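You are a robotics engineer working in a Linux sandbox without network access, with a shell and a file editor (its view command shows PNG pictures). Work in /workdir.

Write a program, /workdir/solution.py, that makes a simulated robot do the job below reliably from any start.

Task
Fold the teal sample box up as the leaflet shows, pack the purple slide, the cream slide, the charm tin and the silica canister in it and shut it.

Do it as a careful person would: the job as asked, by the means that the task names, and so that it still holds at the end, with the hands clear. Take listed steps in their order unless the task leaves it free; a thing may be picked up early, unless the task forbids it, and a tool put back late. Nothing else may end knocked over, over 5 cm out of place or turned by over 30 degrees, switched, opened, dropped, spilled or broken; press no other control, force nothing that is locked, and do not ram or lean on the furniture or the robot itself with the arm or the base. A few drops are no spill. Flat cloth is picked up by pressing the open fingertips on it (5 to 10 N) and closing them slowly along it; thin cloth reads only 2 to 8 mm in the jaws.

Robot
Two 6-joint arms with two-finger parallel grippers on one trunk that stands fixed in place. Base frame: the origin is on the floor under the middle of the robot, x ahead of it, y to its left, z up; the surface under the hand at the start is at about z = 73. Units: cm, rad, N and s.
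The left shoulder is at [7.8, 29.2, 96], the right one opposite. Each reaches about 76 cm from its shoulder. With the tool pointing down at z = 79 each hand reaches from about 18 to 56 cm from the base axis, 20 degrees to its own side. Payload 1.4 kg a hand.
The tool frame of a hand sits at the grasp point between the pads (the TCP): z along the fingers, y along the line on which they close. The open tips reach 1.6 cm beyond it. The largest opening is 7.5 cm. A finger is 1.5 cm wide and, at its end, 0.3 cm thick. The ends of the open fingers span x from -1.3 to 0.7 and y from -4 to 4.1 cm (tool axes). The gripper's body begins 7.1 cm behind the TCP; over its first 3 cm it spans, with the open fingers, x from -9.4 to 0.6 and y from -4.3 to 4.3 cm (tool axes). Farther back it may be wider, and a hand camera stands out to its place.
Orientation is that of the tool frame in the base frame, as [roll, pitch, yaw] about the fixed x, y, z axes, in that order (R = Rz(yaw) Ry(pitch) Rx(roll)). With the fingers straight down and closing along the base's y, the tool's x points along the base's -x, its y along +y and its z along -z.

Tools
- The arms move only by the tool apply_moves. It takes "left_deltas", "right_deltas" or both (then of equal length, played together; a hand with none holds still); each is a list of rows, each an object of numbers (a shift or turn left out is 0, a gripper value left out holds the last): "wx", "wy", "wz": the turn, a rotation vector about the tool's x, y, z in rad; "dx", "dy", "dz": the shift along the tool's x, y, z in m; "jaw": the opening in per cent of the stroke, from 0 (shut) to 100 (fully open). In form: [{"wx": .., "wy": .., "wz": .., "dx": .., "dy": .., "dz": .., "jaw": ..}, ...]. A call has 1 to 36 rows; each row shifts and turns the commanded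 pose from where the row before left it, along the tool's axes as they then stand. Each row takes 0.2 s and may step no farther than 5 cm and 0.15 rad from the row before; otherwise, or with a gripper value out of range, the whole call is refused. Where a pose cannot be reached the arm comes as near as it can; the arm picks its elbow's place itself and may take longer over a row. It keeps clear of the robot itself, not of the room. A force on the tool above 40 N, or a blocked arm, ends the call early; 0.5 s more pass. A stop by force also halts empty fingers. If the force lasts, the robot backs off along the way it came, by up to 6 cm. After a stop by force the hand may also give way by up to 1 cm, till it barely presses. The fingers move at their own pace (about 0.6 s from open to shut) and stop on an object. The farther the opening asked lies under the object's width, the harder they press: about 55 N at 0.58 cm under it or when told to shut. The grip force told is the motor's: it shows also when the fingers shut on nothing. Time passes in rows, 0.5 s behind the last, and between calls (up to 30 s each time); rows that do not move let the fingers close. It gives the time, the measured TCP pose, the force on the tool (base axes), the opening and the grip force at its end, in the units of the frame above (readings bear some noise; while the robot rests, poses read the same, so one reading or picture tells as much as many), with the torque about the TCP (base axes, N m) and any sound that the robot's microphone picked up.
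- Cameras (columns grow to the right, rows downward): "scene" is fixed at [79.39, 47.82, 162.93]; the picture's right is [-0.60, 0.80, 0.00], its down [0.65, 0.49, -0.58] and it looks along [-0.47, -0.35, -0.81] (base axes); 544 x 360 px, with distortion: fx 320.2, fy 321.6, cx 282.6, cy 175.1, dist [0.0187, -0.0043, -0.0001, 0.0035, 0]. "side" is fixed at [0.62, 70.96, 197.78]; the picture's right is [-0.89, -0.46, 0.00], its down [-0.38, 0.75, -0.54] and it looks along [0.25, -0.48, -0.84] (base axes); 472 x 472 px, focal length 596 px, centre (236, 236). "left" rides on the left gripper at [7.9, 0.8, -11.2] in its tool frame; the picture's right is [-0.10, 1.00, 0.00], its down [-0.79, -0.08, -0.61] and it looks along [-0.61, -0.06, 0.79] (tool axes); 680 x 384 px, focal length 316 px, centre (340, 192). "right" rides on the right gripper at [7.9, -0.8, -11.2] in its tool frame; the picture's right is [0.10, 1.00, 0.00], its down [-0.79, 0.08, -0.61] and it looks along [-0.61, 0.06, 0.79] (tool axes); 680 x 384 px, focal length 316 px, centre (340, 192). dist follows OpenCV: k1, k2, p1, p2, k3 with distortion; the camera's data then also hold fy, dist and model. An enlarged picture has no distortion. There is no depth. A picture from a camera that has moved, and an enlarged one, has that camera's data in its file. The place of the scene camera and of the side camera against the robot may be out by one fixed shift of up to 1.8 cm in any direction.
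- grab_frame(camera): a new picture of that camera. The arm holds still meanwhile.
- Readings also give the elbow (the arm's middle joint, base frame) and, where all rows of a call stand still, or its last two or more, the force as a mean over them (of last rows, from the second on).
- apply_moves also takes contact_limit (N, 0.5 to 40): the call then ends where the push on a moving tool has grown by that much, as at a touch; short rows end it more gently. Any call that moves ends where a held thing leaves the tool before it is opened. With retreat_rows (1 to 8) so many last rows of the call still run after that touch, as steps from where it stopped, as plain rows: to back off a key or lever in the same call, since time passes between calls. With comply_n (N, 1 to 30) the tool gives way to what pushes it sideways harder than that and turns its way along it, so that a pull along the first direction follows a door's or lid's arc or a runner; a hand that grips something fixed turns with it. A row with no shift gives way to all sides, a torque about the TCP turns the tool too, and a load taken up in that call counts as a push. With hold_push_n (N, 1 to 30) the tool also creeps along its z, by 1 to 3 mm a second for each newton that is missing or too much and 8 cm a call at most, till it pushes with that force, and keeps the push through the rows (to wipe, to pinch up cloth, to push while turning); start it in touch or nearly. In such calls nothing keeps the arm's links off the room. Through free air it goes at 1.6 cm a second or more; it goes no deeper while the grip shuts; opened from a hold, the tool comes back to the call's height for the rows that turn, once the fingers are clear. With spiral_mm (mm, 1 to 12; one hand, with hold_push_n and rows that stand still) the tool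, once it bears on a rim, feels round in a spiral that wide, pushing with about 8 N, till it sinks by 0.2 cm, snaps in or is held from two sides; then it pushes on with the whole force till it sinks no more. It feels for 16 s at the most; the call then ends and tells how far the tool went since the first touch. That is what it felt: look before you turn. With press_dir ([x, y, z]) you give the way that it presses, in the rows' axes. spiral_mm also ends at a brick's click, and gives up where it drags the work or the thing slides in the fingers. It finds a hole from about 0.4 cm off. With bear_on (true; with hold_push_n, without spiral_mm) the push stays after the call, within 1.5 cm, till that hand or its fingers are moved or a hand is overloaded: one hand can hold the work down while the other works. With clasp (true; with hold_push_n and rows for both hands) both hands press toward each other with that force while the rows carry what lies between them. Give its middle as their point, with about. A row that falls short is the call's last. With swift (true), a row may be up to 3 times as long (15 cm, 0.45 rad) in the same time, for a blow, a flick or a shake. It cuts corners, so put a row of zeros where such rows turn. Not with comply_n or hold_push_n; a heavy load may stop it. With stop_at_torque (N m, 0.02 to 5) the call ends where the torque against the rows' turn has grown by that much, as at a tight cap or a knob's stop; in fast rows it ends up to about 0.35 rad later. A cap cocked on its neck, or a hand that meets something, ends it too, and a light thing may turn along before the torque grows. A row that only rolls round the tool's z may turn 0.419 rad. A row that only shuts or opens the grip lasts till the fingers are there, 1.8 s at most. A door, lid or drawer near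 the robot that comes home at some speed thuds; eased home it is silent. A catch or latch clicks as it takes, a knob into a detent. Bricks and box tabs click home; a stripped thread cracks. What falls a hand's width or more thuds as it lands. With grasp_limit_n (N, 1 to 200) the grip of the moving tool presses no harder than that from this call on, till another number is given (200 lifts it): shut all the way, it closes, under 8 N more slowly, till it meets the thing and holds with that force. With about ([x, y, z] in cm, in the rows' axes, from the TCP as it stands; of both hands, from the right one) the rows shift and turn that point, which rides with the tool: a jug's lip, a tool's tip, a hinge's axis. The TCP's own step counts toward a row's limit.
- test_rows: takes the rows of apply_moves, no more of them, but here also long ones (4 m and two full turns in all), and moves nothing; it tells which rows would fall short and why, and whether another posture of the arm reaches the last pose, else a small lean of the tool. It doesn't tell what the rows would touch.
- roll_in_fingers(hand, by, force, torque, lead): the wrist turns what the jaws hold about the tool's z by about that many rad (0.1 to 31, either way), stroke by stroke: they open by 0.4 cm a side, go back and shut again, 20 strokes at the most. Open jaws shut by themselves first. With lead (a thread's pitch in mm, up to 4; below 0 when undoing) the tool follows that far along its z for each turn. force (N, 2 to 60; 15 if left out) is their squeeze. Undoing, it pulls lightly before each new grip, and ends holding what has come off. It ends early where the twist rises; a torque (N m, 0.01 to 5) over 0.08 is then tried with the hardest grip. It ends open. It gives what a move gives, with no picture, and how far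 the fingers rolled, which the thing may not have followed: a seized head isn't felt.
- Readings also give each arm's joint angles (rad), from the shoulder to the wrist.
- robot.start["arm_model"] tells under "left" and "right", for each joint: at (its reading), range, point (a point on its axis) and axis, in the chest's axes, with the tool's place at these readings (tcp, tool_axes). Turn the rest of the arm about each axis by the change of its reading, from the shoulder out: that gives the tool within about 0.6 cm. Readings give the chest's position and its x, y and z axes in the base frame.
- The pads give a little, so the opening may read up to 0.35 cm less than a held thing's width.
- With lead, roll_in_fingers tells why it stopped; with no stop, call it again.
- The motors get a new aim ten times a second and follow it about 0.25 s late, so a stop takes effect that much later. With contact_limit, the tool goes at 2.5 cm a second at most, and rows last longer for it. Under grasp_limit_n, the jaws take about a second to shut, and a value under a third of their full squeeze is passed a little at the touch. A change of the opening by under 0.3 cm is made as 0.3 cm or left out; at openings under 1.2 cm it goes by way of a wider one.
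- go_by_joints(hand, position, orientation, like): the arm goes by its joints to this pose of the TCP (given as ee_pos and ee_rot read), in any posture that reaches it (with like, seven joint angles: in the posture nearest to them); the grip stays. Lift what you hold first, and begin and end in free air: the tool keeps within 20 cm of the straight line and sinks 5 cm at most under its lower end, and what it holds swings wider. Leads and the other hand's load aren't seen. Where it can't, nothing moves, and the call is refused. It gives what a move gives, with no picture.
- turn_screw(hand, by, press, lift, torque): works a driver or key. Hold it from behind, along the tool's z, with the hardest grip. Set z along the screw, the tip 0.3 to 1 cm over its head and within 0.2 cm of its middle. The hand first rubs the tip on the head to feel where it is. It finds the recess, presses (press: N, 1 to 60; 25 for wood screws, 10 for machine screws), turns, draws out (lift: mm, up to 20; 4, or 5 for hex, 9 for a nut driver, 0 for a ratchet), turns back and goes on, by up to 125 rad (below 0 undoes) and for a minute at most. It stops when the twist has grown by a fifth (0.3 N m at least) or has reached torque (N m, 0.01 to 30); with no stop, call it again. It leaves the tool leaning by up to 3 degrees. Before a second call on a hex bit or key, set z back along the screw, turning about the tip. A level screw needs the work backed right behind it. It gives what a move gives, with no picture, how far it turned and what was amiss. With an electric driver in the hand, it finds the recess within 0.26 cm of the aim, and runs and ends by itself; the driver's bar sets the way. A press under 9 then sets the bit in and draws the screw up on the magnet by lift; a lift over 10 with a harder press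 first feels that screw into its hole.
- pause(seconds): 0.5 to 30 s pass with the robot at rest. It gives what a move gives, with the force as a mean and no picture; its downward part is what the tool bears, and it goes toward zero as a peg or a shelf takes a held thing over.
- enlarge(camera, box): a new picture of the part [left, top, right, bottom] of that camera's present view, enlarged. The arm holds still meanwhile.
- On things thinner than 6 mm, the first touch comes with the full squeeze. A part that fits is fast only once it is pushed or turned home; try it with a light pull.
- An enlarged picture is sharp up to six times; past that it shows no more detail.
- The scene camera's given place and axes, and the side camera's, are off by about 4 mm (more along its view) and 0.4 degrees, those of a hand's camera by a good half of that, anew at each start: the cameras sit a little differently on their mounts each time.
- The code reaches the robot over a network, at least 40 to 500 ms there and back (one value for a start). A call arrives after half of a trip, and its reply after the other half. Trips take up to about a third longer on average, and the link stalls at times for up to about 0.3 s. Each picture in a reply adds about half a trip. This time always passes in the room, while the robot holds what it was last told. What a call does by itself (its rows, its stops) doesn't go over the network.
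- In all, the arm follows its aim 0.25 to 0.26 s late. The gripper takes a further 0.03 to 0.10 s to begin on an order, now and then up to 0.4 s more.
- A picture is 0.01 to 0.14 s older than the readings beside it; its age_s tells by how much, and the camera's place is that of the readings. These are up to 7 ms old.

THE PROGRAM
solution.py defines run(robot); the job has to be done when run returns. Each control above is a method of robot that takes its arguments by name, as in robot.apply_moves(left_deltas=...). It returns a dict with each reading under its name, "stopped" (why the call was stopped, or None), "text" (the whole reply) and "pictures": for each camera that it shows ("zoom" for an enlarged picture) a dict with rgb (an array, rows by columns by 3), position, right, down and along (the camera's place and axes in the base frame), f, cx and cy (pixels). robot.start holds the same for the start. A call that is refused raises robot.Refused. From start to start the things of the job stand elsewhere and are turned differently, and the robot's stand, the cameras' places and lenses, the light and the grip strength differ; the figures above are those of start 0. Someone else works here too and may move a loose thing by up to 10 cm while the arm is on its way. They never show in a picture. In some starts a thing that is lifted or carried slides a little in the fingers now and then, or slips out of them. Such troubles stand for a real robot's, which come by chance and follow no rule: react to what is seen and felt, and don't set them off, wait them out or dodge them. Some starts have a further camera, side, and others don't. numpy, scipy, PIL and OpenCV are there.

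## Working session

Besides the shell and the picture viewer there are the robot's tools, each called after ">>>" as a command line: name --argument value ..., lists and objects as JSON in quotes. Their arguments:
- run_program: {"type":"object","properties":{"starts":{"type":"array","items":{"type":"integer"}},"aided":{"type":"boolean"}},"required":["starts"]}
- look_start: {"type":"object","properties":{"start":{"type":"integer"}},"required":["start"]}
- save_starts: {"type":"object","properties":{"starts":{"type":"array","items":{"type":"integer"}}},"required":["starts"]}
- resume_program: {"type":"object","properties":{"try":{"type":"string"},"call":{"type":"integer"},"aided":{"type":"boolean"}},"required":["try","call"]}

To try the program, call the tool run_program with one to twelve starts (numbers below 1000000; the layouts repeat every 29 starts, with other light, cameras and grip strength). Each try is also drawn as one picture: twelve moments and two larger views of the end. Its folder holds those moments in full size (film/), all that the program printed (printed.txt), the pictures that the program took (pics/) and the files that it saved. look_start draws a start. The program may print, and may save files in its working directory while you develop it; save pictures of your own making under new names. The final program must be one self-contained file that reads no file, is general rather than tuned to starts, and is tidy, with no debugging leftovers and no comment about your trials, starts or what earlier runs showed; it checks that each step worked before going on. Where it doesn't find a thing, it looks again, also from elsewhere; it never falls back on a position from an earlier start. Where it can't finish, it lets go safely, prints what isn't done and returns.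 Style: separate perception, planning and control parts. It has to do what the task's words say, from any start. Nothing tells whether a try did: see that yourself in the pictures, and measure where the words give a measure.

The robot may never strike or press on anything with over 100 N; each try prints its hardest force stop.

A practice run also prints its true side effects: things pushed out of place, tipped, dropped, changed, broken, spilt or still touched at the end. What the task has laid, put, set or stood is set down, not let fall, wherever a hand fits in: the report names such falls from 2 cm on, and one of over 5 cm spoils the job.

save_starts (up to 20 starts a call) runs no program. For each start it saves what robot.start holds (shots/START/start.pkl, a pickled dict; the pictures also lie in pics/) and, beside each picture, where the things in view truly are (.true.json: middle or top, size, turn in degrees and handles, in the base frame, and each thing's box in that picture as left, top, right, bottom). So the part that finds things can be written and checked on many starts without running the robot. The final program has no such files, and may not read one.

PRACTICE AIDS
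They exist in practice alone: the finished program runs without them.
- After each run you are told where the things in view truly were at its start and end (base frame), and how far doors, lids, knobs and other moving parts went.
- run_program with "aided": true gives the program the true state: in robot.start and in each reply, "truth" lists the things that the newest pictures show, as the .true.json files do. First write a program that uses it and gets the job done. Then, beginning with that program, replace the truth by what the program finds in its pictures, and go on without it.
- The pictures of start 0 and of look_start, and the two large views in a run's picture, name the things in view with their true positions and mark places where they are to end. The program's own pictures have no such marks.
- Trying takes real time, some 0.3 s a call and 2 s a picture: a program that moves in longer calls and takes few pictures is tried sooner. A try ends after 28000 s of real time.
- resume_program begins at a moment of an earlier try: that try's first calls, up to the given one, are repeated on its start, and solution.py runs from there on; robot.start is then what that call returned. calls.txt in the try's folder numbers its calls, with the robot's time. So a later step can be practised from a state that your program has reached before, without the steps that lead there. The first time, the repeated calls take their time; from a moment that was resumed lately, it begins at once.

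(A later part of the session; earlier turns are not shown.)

```bash
cd /workdir && cat src/e_worker.py && cat dev/go.sh && cat dev/dbg.py && cat dev/t1.py
```

```text
# ======================================================================================================
# Control: strokes made with an eye on the box and the samples
# ======================================================================================================

SIDES = dict(zip(HANDS, (1, -1)))
PARKED = {hand: pose((30, 36 * s, 98), tool_axes(-EZ, -EX)) for hand, s in SIDES.items()}
OVERLOOKS = [((30, 14, 102), (0.15, 0, -1), (-1, 0, 0)), ((44, 16, 104), (0.45, -0.35, -1), (0.3, 1, 0)),
             ((36, 8, 90), (0.2, -0.3, -1), (-1, -0.6, 0)), ((46, 26, 104), (0.5, 0.2, -1), (-0.2, -1, 0)),
             ((50, 34, 98), (0.4, 0, -1), (-1, 0, 0)), ((30, 26, 102), (0, 0, -1), (0, -1, 0)),
             ((30, 36, 98), (0, 0, -1), (-1, 0, 0))]
PATCHES = lifted(list(itertools.product((68, 52, 36), (-10, -30, -50, 10, 30, 50))), TABLE)


class Unreachable(Unfinished):
    """No stroke of the kind can be made."""


class Worker:
    def __init__(self, robot):
        self.belief = Belief(robot.start)
        self.arms = Arms(robot, self.belief)
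        self.view = self.table = None
        self.samples = {}
        self.other_shapes = []
        self.tried = []

    @property
    def box(self):
        return self.belief.box

    @property
    def obstacles(self):
        fixed = self.table.obstacles if self.table else np.zeros((0, 3))
        return np.vstack([fixed, *(thing.cloud() for thing in (*self.samples.values(), *self.other_shapes))])

    def things_besides(self, name):
        return np.vstack([self.table.obstacles, *(sample.cloud() for sample in self.samples.values() if sample.name != name)])

    # Free air

    def route(self, hand, start, goal):
        idle = Aim(self.arms.tool(other(hand)), self.arms.openings[other(hand)])
        things = np.vstack([self.box.cloud(), self.obstacles, hand_points(idle)])
        return route(self.belief.arms[hand], start, goal, things, 7 if self.arms.carrying[hand] else 3)

    def go(self, hand, aim):
        self.arms.travel(hand, self.route(hand, self.arms.tool(hand), aim.pose), aim)

    def park(self, *hands):
        for hand in hands:
            if gap(self.arms.tool(hand), PARKED[hand])[0] > 3:
                self.go(hand, Aim(PARKED[hand], FULL_OPENING))

    def withdraw(self):
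        """Lets go of any card and takes both hands away, the higher one first; one at the trunk first moves off it."""
        for hand in sorted(HANDS, key=lambda hand: -self.arms.tool(hand)[2, 3]):
            tool, opening = self.arms.tool(hand), min(self.arms.openings[hand] + 1.2, FULL_OPENING)
            tool = shifted(tool, np.clip(25 - tool[0, 3], 0, 2) * EX)
            for aim in (Aim(tool, opening, wait=3), Aim(self.route(hand, tool, PARKED[hand])[0], opening)):
                with contextlib.suppress(Stopped):
                    self.arms.follow(hand, [aim])
            with contextlib.suppress(Stopped):
                self.park(hand)

    # Choosing strokes

    def path(self, strokes, most, back=True):
        """The poses of one hand's strokes, with the ways to them and back, thinned out."""
        hand = strokes[0].hand
        last, aims = self.arms.tool(hand), []
        for stroke in strokes:
            aims += [Aim(T, 0) for T in self.route(hand, last, stroke.aims[0].pose)[:-1]] + stroke.aims
            last = aims[-1].pose
        aims += [Aim(T, 0) for T in self.route(hand, last, PARKED[hand]) if back]
        poses = self.belief.arms[hand].tool(commanded_joints(self.belief, hand, aims)[0])
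        return list(poses[np.unique(np.linspace(0, len(poses) - 1, most).round().astype(int))])

    def first_allowed(self, plans):
        """The first plan, a row of strokes for one hand, that the robot can follow with the other hand parked."""
        for strokes in plans[:12]:
            self.park(other(strokes[0].hand))
            if self.arms.allows({strokes[0].hand: self.path(strokes, 34)}):
                return strokes
        raise Unreachable("a hand cannot get there")

    def choose(self, strokes):
        return self.first_allowed([[stroke] for stroke in ranked(self.belief, strokes, self.obstacles, 12)])[0]

    def choose_held(self, strokes, holding):
        self.park(*HANDS)
        for stroke, hold in itertools.islice(best_pairs(self.belief, strokes, holding, self.obstacles), 25):
            self.arms.set_fingers(stroke.hand, stroke.widest)
            if self.arms.allows({hold.hand: self.path([hold], 8, False), stroke.hand: self.path([stroke], 28)}):
                return stroke, hold
        raise Unreachable("the two hands cannot get there together")

    # Making strokes

    def begin(self, stroke):
        """Takes a hand to its stroke, looks once more, and returns the aims moved to where the box is."""
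        planned = stroke.aims[0].box.place
        self.go(stroke.hand, stroke.aims[0])
        lost = not self.look(stroke.hand) and (mismatch(self.view, self.box) > (0.25, 0.6)).any()
        distance, angle = gap(planned, self.box.place)
        if lost or distance > 3.5 or angle > 0.2:
            raise Stopped("the box has moved")
        return displaced(stroke, self.box.place @ inverse(planned)).aims

    def varied(self, strokes):
        """The strokes, with less merit for those that are like one made before."""
        for stroke in strokes:
            stroke.merit -= 0.4 * sum(stroke.is_like(earlier) for earlier in self.tried)
            yield stroke

    def make(self, strokes):
        stroke = self.choose(self.varied(strokes))
        self.tried.append(stroke)
        self.arms.follow(stroke.hand, self.begin(stroke))

    def make_held(self, strokes, spots, press=20):
        """Makes a stroke while the other hand pins the box down at one of the spots."""
        spots = [spot for spot in spots if self.table.inset(self.box.point(*spot)) > 2.5]
        stroke, hold = self.choose_held(self.varied(strokes), lambda hand: holding_strokes(self.box, hand, spots, press))
        self.tried.append(stroke)
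        pinning = self.begin(hold)
        self.arms.follow(hold.hand, pinning)
        self.arms.follow(stroke.hand, self.begin(stroke))
        self.park(stroke.hand)
        self.arms.follow(hold.hand, pinning[-2::-1])

    # Looking

    def look(self, hand, anywhere=False, otherwise=None):
        self.view = self.arms.view(hand)
        return self.belief.update(self.view, anywhere, otherwise)

    def look_at(self, points, distances, liking, earlier, otherwise=None):
        """Looks at some points from a side that is not among the earlier ones, and adds it to these."""
        def merits(lines):
            return liking(lines) - sum(2 * np.exp(8 * (lines @ line - 1)) for line in earlier)

        try:
            stroke = self.choose(viewing_strokes(self.belief, self.box, points, self.box.cloud()[::25], distances, merits))
            earlier.append(unit((stroke.aims[0].pose @ self.belief.cameras[stroke.hand])[:3, 3] - points.mean(0)))
            self.go(stroke.hand, stroke.aims[0])
        except Stopped as stop:
            self.withdraw()
            raise Unreachable("a camera cannot get there") from stop
        return self.look(stroke.hand, otherwise=otherwise)

    def inspect(self, before, expected, *watched):
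        """Finds out where the box lies and how far the creases are folded that a move should have bent.

        It looks from one side after another till the watched creases are made out, as expected or as before.
        """
        expected, watched, earlier, fit = dict(expected), list(watched), [], None
        self.other_shapes = [self.box.folded({name: before[name] + share * (expected[name] - before[name]) for name in expected})
                             for share in (0, 0.33, 0.67, 1)]
        for guess, spread, doubt in ((expected, 5, 0), (expected, 9, 0.3), (before, 5, 0.3), (before, 9, 0.3),
                                     (expected, 14, 0.3), (before, 14, 0.3), (expected, 14, 0.5), (before, 14, 0.5)):
            self.belief.loosen("place", (1, 1, 3))
            self.belief.loosen("creases", [4 * (spread > 10 and not fit)] * len(CREASES))
            for name in expected:
                self.belief.expect({name: guess[name]}, spread + doubt * abs(expected[name] - before[name]))
            box, name, fit = self.box, watched[0] if watched else "base", None
            with contextlib.suppress(Unreachable):
                fit = self.look_at(moved(box.frames[name], SURFACES[name][::3]), (22, 28), partial(telling, box, name), earlier,
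                                   {name: (before if guess is expected else expected)[name] for name in expected})
            for name in [name for name in watched if fit and fit.shows(name) and (self.belief.spread(name) < 2.5 or len(earlier) > 1)]:
                watched.remove(name)
                del expected[name]
            if fit and not watched:
                self.other_shapes = []
                return
        raise Unfinished("the box cannot be made out")

    def survey(self):
        """Finds the blank, learns the arms' errors from it, maps the table and finds the samples."""
        views, found = [], False
        for hand in HANDS * 2:
            if found and len(views) >= 2 * len(OVERLOOKS):
                break
            self.park(other(hand))
            for place, fingers, camera in np.array(OVERLOOKS) * (1, SIDES[hand], 1):
                self.go(hand, Aim(pose(place, tool_axes(fingers, camera)), FULL_OPENING))
                found = bool(self.look(hand, not found)) or found
                views.append(self.view)
        if not found:
            raise Unfinished("the box is not to be seen")
        for view in views:
            self.belief.locate(view)
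        self.table = Table(views, self.box.cloud())
        for sample in SAMPLES:
            self.samples[sample.name] = self.sighted(views, sample) or self.search(sample, views)
        self.table = Table(views, np.vstack([thing.cloud() for thing in (self.box, *self.samples.values())]))

    def sighted(self, views, sample):
        others = [known for name, known in self.samples.items() if name != sample.name]
        return best_sighting(views, self.box, sample, lambda seen: (
            self.table.inset(seen.spine()).min() > -5 and all(known.room(seen.spine()) > 0 for known in others)))

    def search(self, sample, views):
        """Looks for a sample where it was last, then further and further from there; adds the views taken."""
        patches, earlier = PATCHES[self.table.inset(PATCHES) > -5], []
        if sample.place is not None:
            last = sample.spine().mean(0)
            patches = [last] * 3 + sorted(patches, key=lambda patch: np.linalg.norm(patch - last))
        for i, patch in enumerate(patches):
            close = sample.place is not None and i < 2
            with contextlib.suppress(Unreachable):
                self.look_at(patch + BALL * (sample.radius + 4 * sample.is_slide if close else 9) * (1, 1, 0.3),
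                             (20, 25) if close else (27, 32), lambda lines: 4 * lines[:, 2], earlier if close else [])
                views.append(self.view)
                if seen := self.sighted([self.view], sample):
                    return seen
        raise Unfinished(f"the {sample.name} is not to be seen")

    def find(self, name):
        self.samples[name] = self.search(self.samples[name], [])
        return self.samples[name]

    # Moving things

    def drag(self, goal):
        """Slides the box to a place with a fingertip of each hand."""
        box, rows = self.box, (-17 if self.box.angles["front"] < 20 else -2, 22)
        ends = []
        for hand, y in zip(HANDS, rows if box.direction(EY)[1] < 0 else rows[::-1]):
            spots = [(x, y) for x in (0, 4, -4, 7, -7)
                     if min(self.table.inset(shape.point(x, y)) for shape in (box, box.at(goal))) > 2]
            ends.append(ranked(self.belief, dragging_strokes(box, hand, spots, goal), self.obstacles, 12))
        self.park(*HANDS)
        for pair in sorted(itertools.product(*ends), key=lambda pair: -pair[0].merit - pair[1].merit
                           - comfort(arm_room(self.belief, *pair), 7))[:12]:
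            if self.arms.allows({stroke.hand: self.path([stroke], 18, False) for stroke in pair}):
                return self.arms.pass_through({stroke.hand: self.begin(stroke) for stroke in pair})
        raise Unreachable("the box cannot be slid")

    def holds_something(self, hand):
        return 1.5 < self.arms.openings[hand] < FULL_OPENING - 0.8

    def carry(self, sample, places, into_box):
        """Takes a sample to one of the places, if it can; where it then is remains to be seen."""
        del self.samples[sample.name]
        try:
            grasp, setting = self.first_allowed(best_carriages(self.belief, self.box, sample, places, self.obstacles, into_box))
            self.go(grasp.hand, grasp.aims[0])
            self.look(grasp.hand)
            if unit(self.view.pose[:3, 3] - sample.spine().mean(0))[2] > 0.6:
                seen = self.sighted([self.view], sample)
                if seen and np.linalg.norm(seen.spine() - sample.spine(), axis=1).max() < 2.5:
                    grasp = displaced(grasp, flat_pose(*seen.place) @ inverse(flat_pose(*sample.place)))
                    sample = seen
                elif self.view.bares(sample.cloud()) > 0.9:
                    return
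            if self.take_up(grasp) and self.set_down(setting, into_box, grasp):
                sample = sample.at(place_of(setting.aims[2].pose @ inverse(grasp.aims[2].pose) @ flat_pose(*sample.place)))
        finally:
            self.arms.carrying = dict.fromkeys(HANDS, False)
            self.samples[sample.name] = sample

    def take_up(self, grasp):
        self.arms.follow(grasp.hand, grasp.aims[:4])
        self.arms.carrying[grasp.hand] = self.holds_something(grasp.hand)
        if not self.arms.carrying[grasp.hand]:
            self.arms.follow(grasp.hand, grasp.aims[2::-1])
            return False
        with contextlib.suppress(Stopped):
            self.arms.follow(grasp.hand, grasp.aims[4:])
        return self.holds_something(grasp.hand)

    def set_down(self, setting, into_box, grasp):
        """Returns whether the sample got there. If its way is barred twice, it goes back to where it was taken."""
        hand = setting.hand
        for stroke in (setting, setting, replace(grasp, aims=grasp.aims[::-1])):
            with contextlib.suppress(Stopped):
                if into_box and stroke is setting:
                    aims = self.begin(stroke)
                else:
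                    aims = stroke.aims
                    self.go(hand, aims[0])
                if self.holds_something(hand):
                    self.arms.follow(hand, aims)
                    return stroke is setting
            if not self.holds_something(hand) or self.arms.told_openings[hand] > 0:
                break
        raise Stopped("the sample has left the fingers")
#!/bin/bash
# go.sh [RUN_START:STEP | RUN_START:cCALL ...]: dev build that runs from the start, or resumes from whichever of these checkpoints matches
cd /workdir; l=""
for a in "$@"; do r=${a%%_*}; s=${a#*_}; d=/workdir/runs/$(printf %03d $r)_start${s%%:*}; k=${a##*:}; f=$(ls $d/ck_$k.pkl $d/ck_${k}_*.pkl 2>/dev/null | head -1); l="$l'$f',"; echo $f $(grep " CK $k\$" $d/log.txt); done
sed "s#^CKS=.*#CKS=[$l]#" dev/full.py > dev/r.py; ./mk.sh dev/r.py


# ---------------------------------------------------------------- development only
import pickle, sys, time, os, traceback
np.set_printoptions(precision=2, suppress=True, linewidth=200)
TRUE_NAMES={'front':'front wall','top':'wall top','inner':'inner wall','back':'back wall','lid':'lid','flap':'lid flap','side+':'right side','side-':'left side','front ear+':'right front ear','front ear-':'left front ear','back ear+':'right back ear','back ear-':'left back ear','wing+':'right lid wing','wing-':'left lid wing'}
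def short(n): return ''.join(w[0] for w in n[:-1].split())+n[-1] if n[-1] in '+-' else n
def f1(v): return '['+' '.join(f'{x:.1f}' for x in v)+']'
def f2(v): return '['+' '.join(f'{x:.2f}' for x in v)+']'
MUTE=set(); LOUD=False; CHEAT=False
class Spy:
    """wraps the robot: counts calls, keeps the truth, logs"""
    def __init__(s,robot,n=0):
        s.r=robot; s.start=robot.start; s.n=n; s.truth={}; s.fresh=set(); s.log=open('log.txt','w'); s.see(robot.start); s.Refused=robot.Refused; s.views=[]; s.mute=MUTE
    def see(s,r):
        if r.get('truth'):
            t={t['name'].replace('teal sample box','').strip() or 'box':t for t in r['truth']}; s.truth.update(t); s.fresh=set(t)
    def __getattr__(s,name):
        def call(**kw):
            r=getattr(s.r,name)(**kw); s.n+=1; s.see(r)
            if name=='test_rows': s.log.write(f"{s.n} test {[ (k,v[:150]) for k,v in r.items() if 'short' in k]}\n")
            elif name!='grab_frame' and name!='enlarge':
                snd=[l for l in r['text'].split('\n') if 'sound' in l.lower() or 'heard' in l.lower() or 'click' in l.lower()]
                if 'out of reach' in r['text']: snd+=[re.sub(r'[\[\]]','',l)[:300] for l in r['text'].split('\n') if 'out of reach' in l]
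                s.log.write(f"{s.n} {name} {[k for k in kw]} {r['stopped']} {snd} {s.line()}\n")
                if LOUD and (snd or r['stopped']): print('   call',s.n,r['stopped'],snd)
                if LOUD and 'out of reach' in r['text']: print('   call',s.n,[l[:400] for l in r['text'].split('\n') if 'out of reach' in l])
            s.log.flush(); return r
        return call
    def angles(s): return {k:s.truth[v]['now'] for k,v in TRUE_NAMES.items() if v in s.truth}
    def place(s): b=s.truth['box']; return [b['centre'][0],b['centre'][1],b['yaw']]
    def line(s):
        if 'box' not in s.truth: return ''
        b=s.truth['box']
        return f1(s.place())+(f" t{b['tilt']}" if b['tilt'] else '')+' '+' '.join(f"{short(k)}={a:.0f}"+('' if TRUE_NAMES[k] in s.fresh else '?') for k,a in s.angles().items() if abs(a)>0.5 and k not in s.mute)
def cheat(belief,spy):
    belief.forget(belief.slots['place'],(.04,.04,.3),spy.place()); belief.expect(spy.angles(),0.5)
def drawn(view,box,k=1):
    im=cv2.resize(view.rgb,None,fx=k,fy=k,interpolation=cv2.INTER_CUBIC)
    for c in cv2.findContours(view.hidden,cv2.RETR_LIST,cv2.CHAIN_APPROX_SIMPLE)[0]: cv2.polylines(im,[c*k],True,(90,90,255),1)
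    for n,p in PANELS.items():
        X=moved(box.frames[n],lifted(p.outline,CARD/2))
        for a,b in zip(X,np.roll(X,-1,0)):
            if view.local(a)[2]>2 and view.local(b)[2]>2:
                cv2.line(im,*[tuple(int(t) for t in np.round(((view.pixels(q)+.5)*k-.5)*8)) for q in(a,b)],(255,255,0),1,cv2.LINE_AA,3)
    return im
def save_png(name,im): cv2.imwrite(name,im[...,::-1])
def dump_state(spy,belief,arms,name,extra=None):
    st=dict(spy.start); st['pictures']={h:{k:v for k,v in st['pictures'][h].items() if k!='rgb'} for h in HANDS}
    pickle.dump(dict(n=spy.n,start=st,mean=belief.mean,cov=belief.cov,last=belief.last_joints,cmd=arms.commands,told=arms.told_openings,grips=arms.grips,reading={k:v for k,v in arms.reading.items() if k!='pictures'},truth=spy.truth,extra=extra),open(f'ck_{name}.pkl','wb'))
    if name!=str(name) or name[0]!='c': spy.log.write(f'{spy.n} CK {name}\n')
def load_state(robot,path):
    d=pickle.load(open(path,'rb')); spy=Spy(robot,d['n']); spy.start=d['start']; spy.truth=d['truth']|spy.truth
    belief=Belief(d['start']); belief.mean,belief.cov,belief.last_joints=d['mean'],d['cov'],d['last']
    arms=Arms(spy,belief); arms.take(d['reading']); arms.commands,arms.told_openings,arms.grips=d['cmd'],d['told'],d['grips']
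    return spy,belief,arms,d['extra']
def desc(s,box=None):
    T=s.aims[min(2,len(s.aims)-1)].pose
    if box: T=inverse(box.place)@T
    return f"{s.hand} m={s.merit:.2f} p={f1(T[:3,3])} z={f2(T[:3,2])} x={f2(T[:3,0])}"
class DevJob(Job):
    def setup(s,robot,ck=None):
        if ck:
            s.spy,s.belief,s.arms,extra=load_state(robot,ck); s.view=s.table=None; s.samples={}; s.other_shapes=[]; s.tried=[]
            if extra:
                s.table=Table.__new__(Table); s.table.__dict__.update(extra['table'])
                s.samples={x.name:x.at(extra['samples'][x.name]) for x in SAMPLES if x.name in extra['samples']}
                s.belief.cameras=extra['cameras']; s.arms.clicks=extra.get('clicks',0)
        else:
            s.spy=Spy(robot); Job.__init__(s,s.spy)
        s.tally=[]; return s
    def note(s,*a): s.spy.log.write(f"{s.spy.n} ## "+' '.join(map(str,a))+'\n'); s.spy.log.flush()
    def repeat(s,what,done,move,expected,*watched,**kw):
        n=[0]
        def counted():
            n[0]+=1; s.note('TRY',what,watched,n[0]); s.ck(f'c{s.spy.n}_{getattr(s,"step",1)-1}')
            try: move()
            except Stopped as e: s.note('STOPPED',e); s.tally.append('!'+str(e)[:60]); raise
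        try: Job.repeat(s,what,done,counted,expected,*watched,**kw)
        finally:
            if n[0]: s.tally.append((short(watched[0]) if watched else what.split()[1])+(f"={s.box.angles[watched[0]]:.0f}" if watched else '')+(f'x{n[0]}' if n[0]>1 else ''))
    def drag(s,goal): s.note('DRAG',f1(place_of(s.box.place)),f1(goal)); Job.drag(s,goal)
    def begin(s,stroke): s.note('BEGIN',desc(stroke,stroke.aims[0].box)); return Job.begin(s,stroke)
    def carry(s,sample,places,into_box):
        s.note('CARRY',sample.name,f1(sample.place),into_box); s.tally.append(sample.name[:4]+('>box' if into_box else '>table'))
        try: Job.carry(s,sample,places,into_box)
        except Stopped as e: s.note('STOPPED',e); s.tally.append('!'+str(e)[:60]); raise
        except Unreachable as e: s.tally.append('(no way)'); raise
    def take_up(s,g):
        s.note('GRASP',desc(g)); r=Job.take_up(s,g); s.note('HELD',r,s.arms.openings[g.hand]); return r
    def sighted(s,views,sample):
        r=Job.sighted(s,views,sample); t=s.spy.truth.get(sample.name)
        s.note('SIGHT',sample.name,r and f1(r.place),t and f1([*t['centre'],t['yaw'],t['tilt']])); return r
    def items(s):
        B=inverse(flat_pose(*s.spy.place())) if 'box' in s.spy.truth else np.eye(4)
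        return ' '.join(f"{x.name[:4]}{f1(moved(B,s.spy.truth[x.name]['centre']))}"+(f"t{s.spy.truth[x.name]['tilt']}" if s.spy.truth[x.name]['tilt'] else '') for x in SAMPLES if x.name in s.spy.truth)
    def play(s,a=0,b=99):
        for i,(name,step) in list(enumerate(s.steps()))[a:b]:
            t=time.time(); s.note('STEP',name); s.tally=[]; s.step=i
            try: step()
            except (Unfinished,Stopped) as e:
                print('FAIL',name,s.spy.n,e,*s.tally,s.spy.line()); s.withdraw(); return False
            except Exception: print('CRASH',name,s.spy.n,traceback.format_exc()[-900:]); return False
            if s.tally or i==0: print(i,f'c{s.spy.n}',*s.tally,*([f1(place_of(s.table.frame))] if i==0 else []))
            s.ck(i)
        s.park(*HANDS); print('END',s.spy.line(),s.items()); return True
    def look(s,hand,*a,**k):
        pre=copy.deepcopy((s.belief.mean,s.belief.cov,s.belief.last_joints)); fit=Job.look(s,hand,*a,**k); v=s.view
        e=s.belief['place']-s.spy.place() if 'box' in s.spy.truth else np.zeros(3); e[2]=wrapped(e[2])
        t=s.spy.angles(); bad=' '.join(f"{short(n)}{s.box.angles[n]:.0f}/{t[n]:.0f}" for n in t if TRUE_NAMES[n] in s.spy.fresh and abs(t[n]-s.box.angles[n])>3)
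        s.spy.log.write(f"{s.spy.n} LOOK {hand} {fit.share() if fit else -1:.2f} n{fit.fitting.sum() if fit else 0} err{f1(e)} {bad}\n")
        cv2.imwrite(f'v{s.spy.n:03d}_{hand}.jpg',drawn(v,s.box)[...,::-1])
        pickle.dump((v.camera,v.told,v.focal,v.centre,v.rgb,v.joints,v.openings,s.spy.truth,s.spy.fresh,s.belief.mean,pre),open(f'v{s.spy.n:03d}_{hand}.vw','wb'))
        if CHEAT:
            wrong={n:t[n] for n in t if TRUE_NAMES[n] in s.spy.fresh and abs(t[n]-s.box.angles[n])>max(4,2*s.belief.spread(n))}
            if wrong: s.belief.expect(wrong,1); s.tally.append('~'+','.join(short(n) for n in wrong)+f'@{s.spy.n}')
        return fit
    def sync(s,tag=''):
        s.spy.grab_frame(camera='scene'); print(tag,s.spy.n,s.spy.line())
    def ck(s,name): dump_state(s.spy,s.belief,s.arms,name,dict(table=s.table.__dict__,samples={k:v.place for k,v in s.samples.items()},cameras=s.belief.cameras,clicks=s.arms.clicks) if s.table else None)
    def say(s,tag,h):
        M=inverse(s.box.place)@s.arms.tool(h); w=s.arms.openings[h]; r=s.arms.reading
        print(tag,*[f1(moved(M,(-.45,sg*w/2,1.6))) for sg in(1,-1)],'w',w,'F',np.round(s.box.place[:3,:3].T@r.get(h+'_mean force',r[h+'_ft_force']),0),s.spy.line())
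def devjob(robot,ck=None): return DevJob.__new__(DevJob).setup(robot,ck)
_take=Arms.take
def _logged_take(s,r):
    _take(s,r)
    if hasattr(s,'commands') and isinstance(s.robot,Spy):
        s.robot.log.write('      '+' | '.join(f"{h[0]} gap {gap(s.commands[h],s.poses[h])[0]:.1f} {np.degrees(gap(s.commands[h],s.poses[h])[1]):.0f}d F{f1(r.get(h+'_mean force',r[h+'_ft_force']))} w{s.openings[h]}" for h in HANDS)+'\n')
Arms.take=_logged_take
def stepwise(j,hand,aims,tag=''):
    for i,a in enumerate(aims):
        try: j.arms.follow(hand,[a])
        except Stopped as e: print('STOP',i,e); j.say(f'{tag}{i}',hand); return False
        j.say(f'{tag}{i} g{gap(j.arms.commands[hand],j.arms.poses[hand])[0]:.1f}',hand)
    return True
_trail=Arms.trailing
def _logged_trail(s,hand,aim):
    r=_trail(s,hand,aim); s.robot.log.write(f'      feel push {np.linalg.norm(aim.push):.1f} lag {r[0]:.2f} give {r[1]:.2f}\n'); return r
Arms.trailing=_logged_trail
def steps(j,st,aims,names):
    orig=j.arms.pass_through; k=[0]
    def pt(d):
        (hand,batch),=d.items()
        for a in batch:
            orig({hand:[a]}); t=j.spy.angles(); M=inverse(j.box.place)@j.arms.tool(hand); w=j.arms.openings[hand]
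            print(k[0],*[round(a.box.angles[n]) for n in names[:3]],'|',*[round(t[n]) for n in names],f1((moved(M,a.at)-moved(inverse(j.box.place)@a.pose,a.at))),f'w{w:.1f} G{j.arms.reading[hand+"_grasp_force"]:.0f} P{np.linalg.norm(a.push):.1f} g{gap(j.arms.commands[hand],j.arms.poses[hand])[0]:.1f}'); k[0]+=1
    j.arms.pass_through=pt
    try: j.arms.follow(st.hand,aims)
    finally: del j.arms.pass_through
def offjob(ck):
    class R: start={}; Refused=Exception
    os.makedirs('/workdir/tmp/mock',exist_ok=True); ck=os.path.abspath(ck); here=os.getcwd(); os.chdir('/workdir/tmp/mock'); j=devjob(R(),ck); os.chdir(here); return j
def why(j,strokes,n=6):
    out=[]
    for s in strokes:
        s.joints,m,strain=commanded_joints(j.belief,s.hand,s.aims)
        ms=j.belief.arms[s.hand].solve(np.array([a.pose for a in s.aims]))[1]
        cs=[clearance(replace(s,aims=[a]),j.obstacles) for a in s.aims] if m>0 else [-9]
        out.append((min(m,.05)+min(min(cs),.5)/100,f"{desc(s,j.box)} margin {m:.2f}@{ms.argmin()} strain {strain:.2f} clear {min(cs):.1f}@{np.argmin(cs)}"))
    for _,l in sorted(out,reverse=True)[:n]: print(l)
def midjob(robot,run,ck,vw,n):
    """resume in the middle of a step: table and samples from a checkpoint, belief from before a look, arms at rest"""
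    j=devjob(robot,f'/workdir/runs/{run}/ck_{ck}.pkl'); v=pickle.load(open(f'/workdir/runs/{run}/{vw}.vw','rb'))
    j.belief.mean,j.belief.cov,j.belief.last_joints=v[-1]; j.spy.truth=v[7]|{}; j.spy.see(robot.start); j.spy.n=n
    j.arms.take(robot.start); j.arms.commands=dict(j.arms.poses); j.arms.told_openings=dict(j.arms.openings); j.arms.grips=dict.fromkeys(HANDS,0)
    return j
def measured(j,hand,tag=''):
    """fingertips in the box's frame as a picture shows them, with the joints free"""
    b=copy.deepcopy(j.belief); v=j.arms.view(hand); b.expect(j.spy.angles(),1); b.carry_play(hand,v.joints[hand]); b.loosen((hand,'play'),np.radians([1]*6))
    b.locate(v); hide_arms(v,b); fit=max((b.fit(v,b.mean,(30,20,12,8,8,5,3)[k:]) for k in(0,2,3)),key=Fit.score); b.mean=fit.mean; b.locate(v)
    cv2.imwrite(f'm{j.spy.n:03d}.jpg',drawn(v,b.box)[...,::-1]); w=j.arms.openings[hand]
    def tips(bb):
        M=inverse(bb.box.place)@bb.arms[hand].tool(bb.actual(hand,v.joints[hand])); return ' '.join(f2(moved(M,(lowest_corner(M[:3,:3]),sg*w/2,1.6))) for sg in(1,-1))
    print(tag,j.spy.n,f'{fit.share():.2f}','seen',tips(b),'read',tips(j.belief),'w',w,flush=True)
def run(robot):
    j=devjob(robot,'/workdir/runs/102_start8/'+[f for f in os.listdir('/workdir/runs/102_start8') if f.startswith('ck_c319')][0])
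    for grip,presses in ((18,(8,16,24,28,32)),(7,(8,14,20)),(11,(8,16,22,28)),(14,(8,16,24,28,32))):
        st=j.choose(seating_strokes(j.box,0)); aims=j.begin(st); h=st.hand
        j.arms.follow(h,aims[:2]+[replace(aims[2],grip=grip)]); j.say(f'G{grip} {j.arms.reading[h+"_grasp_force"]}',h)
        for p in presses:
            j.arms.follow(h,[replace(aims[3],push=-p*EZ,grip=grip,wait=3)]); t=j.spy.angles(); M=inverse(j.box.place)@j.arms.tool(h)
            print('  P',p,f1(moved(M,TIP)),j.arms.reading[h+'_mean force'],j.arms.reading[h+"_grasp_force"],t['front'],t['top'],t['inner'],j.arms.clicks)
        j.arms.follow(h,[replace(aims[-3],grip=grip)]+aims[-2:])
        if j.arms.clicks: break
```

```bash
cd /workdir && cat src/d_control.py && cat dev/full.py && grep -n "^def \|^class " src/c_planning.py
```

```text
# ======================================================================================================
# Control
# ======================================================================================================

MOST_ROWS = 36


def row_between(A, B):
    step = inverse(A) @ B
    values = (*step[:3, 3] / 100, *turn_vector(step[:3, :3]))
    return dict(zip(("dx", "dy", "dz", "wx", "wy", "wz"), map(float, values)))


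def legs(starts, goals, pace):
    """For each hand the poses from its start to its goal, in as many even steps as the slowest needs."""
    gaps = [gap(starts[hand], goals[hand]) for hand in goals]
    count = max(math.ceil(max(distance / pace, angle / min(0.145, 0.04 * pace), 1)) for distance, angle in gaps)
    return [{hand: between(starts[hand], goals[hand], (i + 1) / count) for hand in goals} for i in range(count)]


class Stopped(Exception):
    """A move ended early."""


class Arms:
    """Turns aims into rows, and keeps track of what is commanded and what is read."""

    def __init__(self, robot, belief):
        self.robot, self.belief = robot, belief
        self.grips = dict.fromkeys(HANDS, FULL_GRIP)
        self.carrying = dict.fromkeys(HANDS, False)
        self.clicks = 0
        self.take(robot.start)
        self.commands = dict(self.poses)
        self.told_openings = dict(self.openings)

    def take(self, reading):
        self.reading = reading
        self.clicks += str(reading.get("heard")).count("click")
        self.poses = {hand: read_pose(reading, hand) for hand in HANDS}
        self.joints = {hand: self.belief.arms[hand].solve(self.poses[hand])[0] for hand in HANDS}
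        self.openings = {hand: reading[hand + "_gripper_width"] for hand in HANDS}

    def tool(self, hand):
        """Where the tool truly is."""
        return self.belief.arms[hand].tool(self.belief.actual(hand, self.joints[hand]))

    def view(self, camera):
        picture = self.robot.grab_frame(camera=camera)["pictures"][camera]
        return View(camera, picture, self.joints, self.openings)

    def trailing(self, hand, aim):
        """How far the tool trails an aim along its push, and how far one more newton would bring it."""
        arm, way = self.belief.arms[hand], unit(aim.push)
        joints = self.belief.actual(hand, self.joints[hand])
        levers = arm.torques(joints, aim.at, way)
        tool = arm.tool(joints - LINK_GIVE * arm.torques(joints, aim.at, aim.push))
        return (moved(aim.pose, aim.at) - moved(tool, aim.at)) @ way, 100 * levers ** 2 @ (MOTOR_GIVE + LINK_GIVE)

    def follow(self, hand, aims):
        """Takes the aims in turn; at those that are felt, the push is fitted to what the card needs."""
        extra, batch = 0.0, []
        for aim in aims:
            if not (aim.feel and np.any(aim.push)):
                batch.append(aim)
            else:
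                planned = np.linalg.norm(aim.push)
                aim = replace(aim, push=max(planned + extra, 0.1) * unit(aim.push))
                self.pass_through({hand: batch + [aim]})
                lag, give = self.trailing(hand, aim)
                extra, batch = np.clip(extra + 0.7 * lag / give, -0.8 * planned, 8), []
        if batch:
            self.pass_through({hand: batch})

    def pass_through(self, aims):
        """Takes the hands through equally long lists of aims, in step; the first hand's set pace and grip."""
        goals = {hand: self.belief.arms[hand].tool(commanded_joints(self.belief, hand, aims[hand])[0]) for hand in aims}
        for grip, leading in itertools.groupby(enumerate(next(iter(aims.values()))), lambda item: item[1].grip):
            path, last = [], self.commands
            for i, aim in leading:
                goal, openings = {hand: goals[hand][i] for hand in aims}, {hand: aims[hand][i].opening for hand in aims}
                path += [(poses, openings) for poses in legs(last, goal, aim.pace) + [goal] * aim.wait]
                last = goal
            self.play(path, grip)

    def play(self, path, grip):
        """Plays a path of (poses, openings). Card that slides out of the fingers does not end it.

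        A stop makes both arms go slack, so a hand that holds the box down has to lean on it anew.
        """
        while path:
            wanted = dict(self.commands)
            why = self.send(path[:MOST_ROWS], grip)
            if not why:
                path = path[MOST_ROWS:]
                continue
            row = re.search(r"row (\d+)", why)
            if "left the tool" not in why or not row or any(self.carrying[hand] for hand in path[0][0]):
                raise Stopped(why)
            path = path[min(int(row.group(1)), len(path) - 1):]
            for goals in ({hand: wanted[hand] for hand in HANDS if hand not in path[0][0]}, path[0][0]):
                if goals:
                    self.send([(poses, self.told_openings | path[0][1]) for poses in legs(self.commands, goals, 3)], None)

    def send(self, path, grip):
        """One call of the robot; returns why it ended early, if it did."""
        arguments = {}
        for hand in path[0][0]:
            rows = arguments[hand + "_deltas"] = []
            for poses, openings in path:
                rows.append(row_between(self.commands[hand], poses[hand]))
                if len(rows) == 1 or openings[hand] != self.told_openings[hand]:
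                    rows[-1]["jaw"] = float(np.clip(100 * openings[hand] / FULL_OPENING, 0, 100))
                self.commands[hand], self.told_openings[hand] = poses[hand], openings[hand]
            if grip not in (None, self.grips[hand]):
                arguments["grasp_limit_n"] = self.grips[hand] = grip
        self.take(self.robot.apply_moves(**arguments))
        why = self.reading["stopped"] or ("out of reach" if "out of reach" in self.reading["text"] else None)
        if why:
            self.commands = dict(self.poses)
        return why

    def travel(self, hand, poses, aim):
        """Takes a hand through free air to an aim."""
        aims = [Aim(T, aim.opening, pace=4, grip=aim.grip) for T in poses]
        self.follow(hand, aims[:-1] + [replace(aim, pace=2.5, wait=2)])
        distance, angle = gap(self.commands[hand], self.poses[hand])
        if distance > 0.6 or angle > 0.025:
            self.commands[hand] = self.poses[hand]
            self.follow(hand, [replace(aim, wait=2)])

    def set_fingers(self, hand, opening):
        if abs(opening - self.told_openings[hand]) > 0.5:
            self.play([({hand: self.commands[hand]}, {hand: opening})] * 4, FULL_GRIP)

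    def allows(self, paths):
        """Asks the robot whether the hands can take these poses, one after the other, with the fingers as they are."""
        total = sum(len(path) for path in paths.values())
        rows, done = {}, 0
        for hand, path in paths.items():
            poses = [self.commands[hand], *path]
            moves = [row_between(a, b) for a, b in zip(poses, poses[1:])]
            rows[hand + "_deltas"] = [{"dx": 0.0}] * done + moves + [{"dx": 0.0}] * (total - done - len(moves))
            done += len(moves)
        try:
            return not any("fall short" in key for key in self.robot.test_rows(**rows))
        except self.robot.Refused:
            return False
CKS=[]
def run(robot):
    st=robot.start
    if not CKS or st.get('time_s',1)==0: return devjob(robot).play()
    def off(p):
        r=pickle.load(open(p,'rb'))['reading']
        return sum(np.linalg.norm(np.subtract(r[h+'_ee_pos'],st[h+'_ee_pos'])) for h in HANDS)+abs(r['time_s']-st['time_s'])/50
    p=min(CKS,key=off); devjob(robot,p).play(int(p.split('_')[-1][:-4])+1)
12:class Aim:
26:class Stroke:
46:def displaced(stroke, motion):
51:def commanded_joints(belief, hand, aims):
65:def finger_span(back):
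70:def finger_distance(points, opening):
77:def body_distance(points):
88:def hand_points(aim):
97:def hand_room(stroke, points):
103:def clearance(stroke, obstacles):
118:def link_points(arm, joints):
130:def trunk_room(arm, stroke):
141:def arm_room(belief, first, second):
148:def comfort(room, enough):
153:def ranked(belief, strokes, obstacles, keep=40):
172:def best_pairs(belief, strokes, holding, obstacles):
192:def route(arm, start, goal, obstacles, enough):
216:def telling(box, name, lines):
223:def viewing_strokes(belief, box, points, context, distances, liking):
255:def panel_width(name):
262:def lowest_corner(R):
267:def leaning(up, out, axis, lean, flip):
272:def lifting_strokes(box, name, places):
299:def touched_with(name):
303:def children(name):
307:def rest_angle(folded_to):
312:def crease_moment(name, angle, rest):
319:def sweeping_strokes(box, name, places, end, depth, presses=(), outermost=None, tilts=(20, 10, 0)):
363:def touching(box, name, R, spot, rest, off=0.0, **more):
375:def raised(aim, by, **changes):
379:def ear_strokes(box, name, end):
415:def righting_strokes(box, side):
433:def rolling_strokes(box):
486:def wiping_aims(box, R, along, opening, grip):
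499:def seating_strokes(box, along, grip):
506:def pressing_strokes(box, y, first, press, touches):
521:def holding_strokes(box, hand, spots, press=20):
534:def dragging_strokes(box, hand, spots, goal):
552:def places_between(start, goal):
559:def on_lid(box, R, along, back, lid, **more):
568:def lid_pushes(box, R, along, *ends):
582:def raising_strokes(box):
607:def shutting_strokes(box):
615:def before_box(box):
622:def rim_holding_strokes(box, hand, press=12):
633:def tucking_strokes(box, hand):
662:def backing_aims(box, pushing, tucking):
683:def stations(box, table):
697:def work_zone(box, places):
705:def resting_places(belief, sample, table, others, room):
721:def slot_places(box, sample, others):
735:def is_packed(box, sample, spare=0.0):
741:def leaves_room(box, sample):
746:def holds(sample, exact):
759:def grasping_strokes(box, sample, exact):
773:def setting_strokes(box, sample, grasp, places, width):
784:def best_carriages(belief, box, sample, places, obstacles, exact):
```

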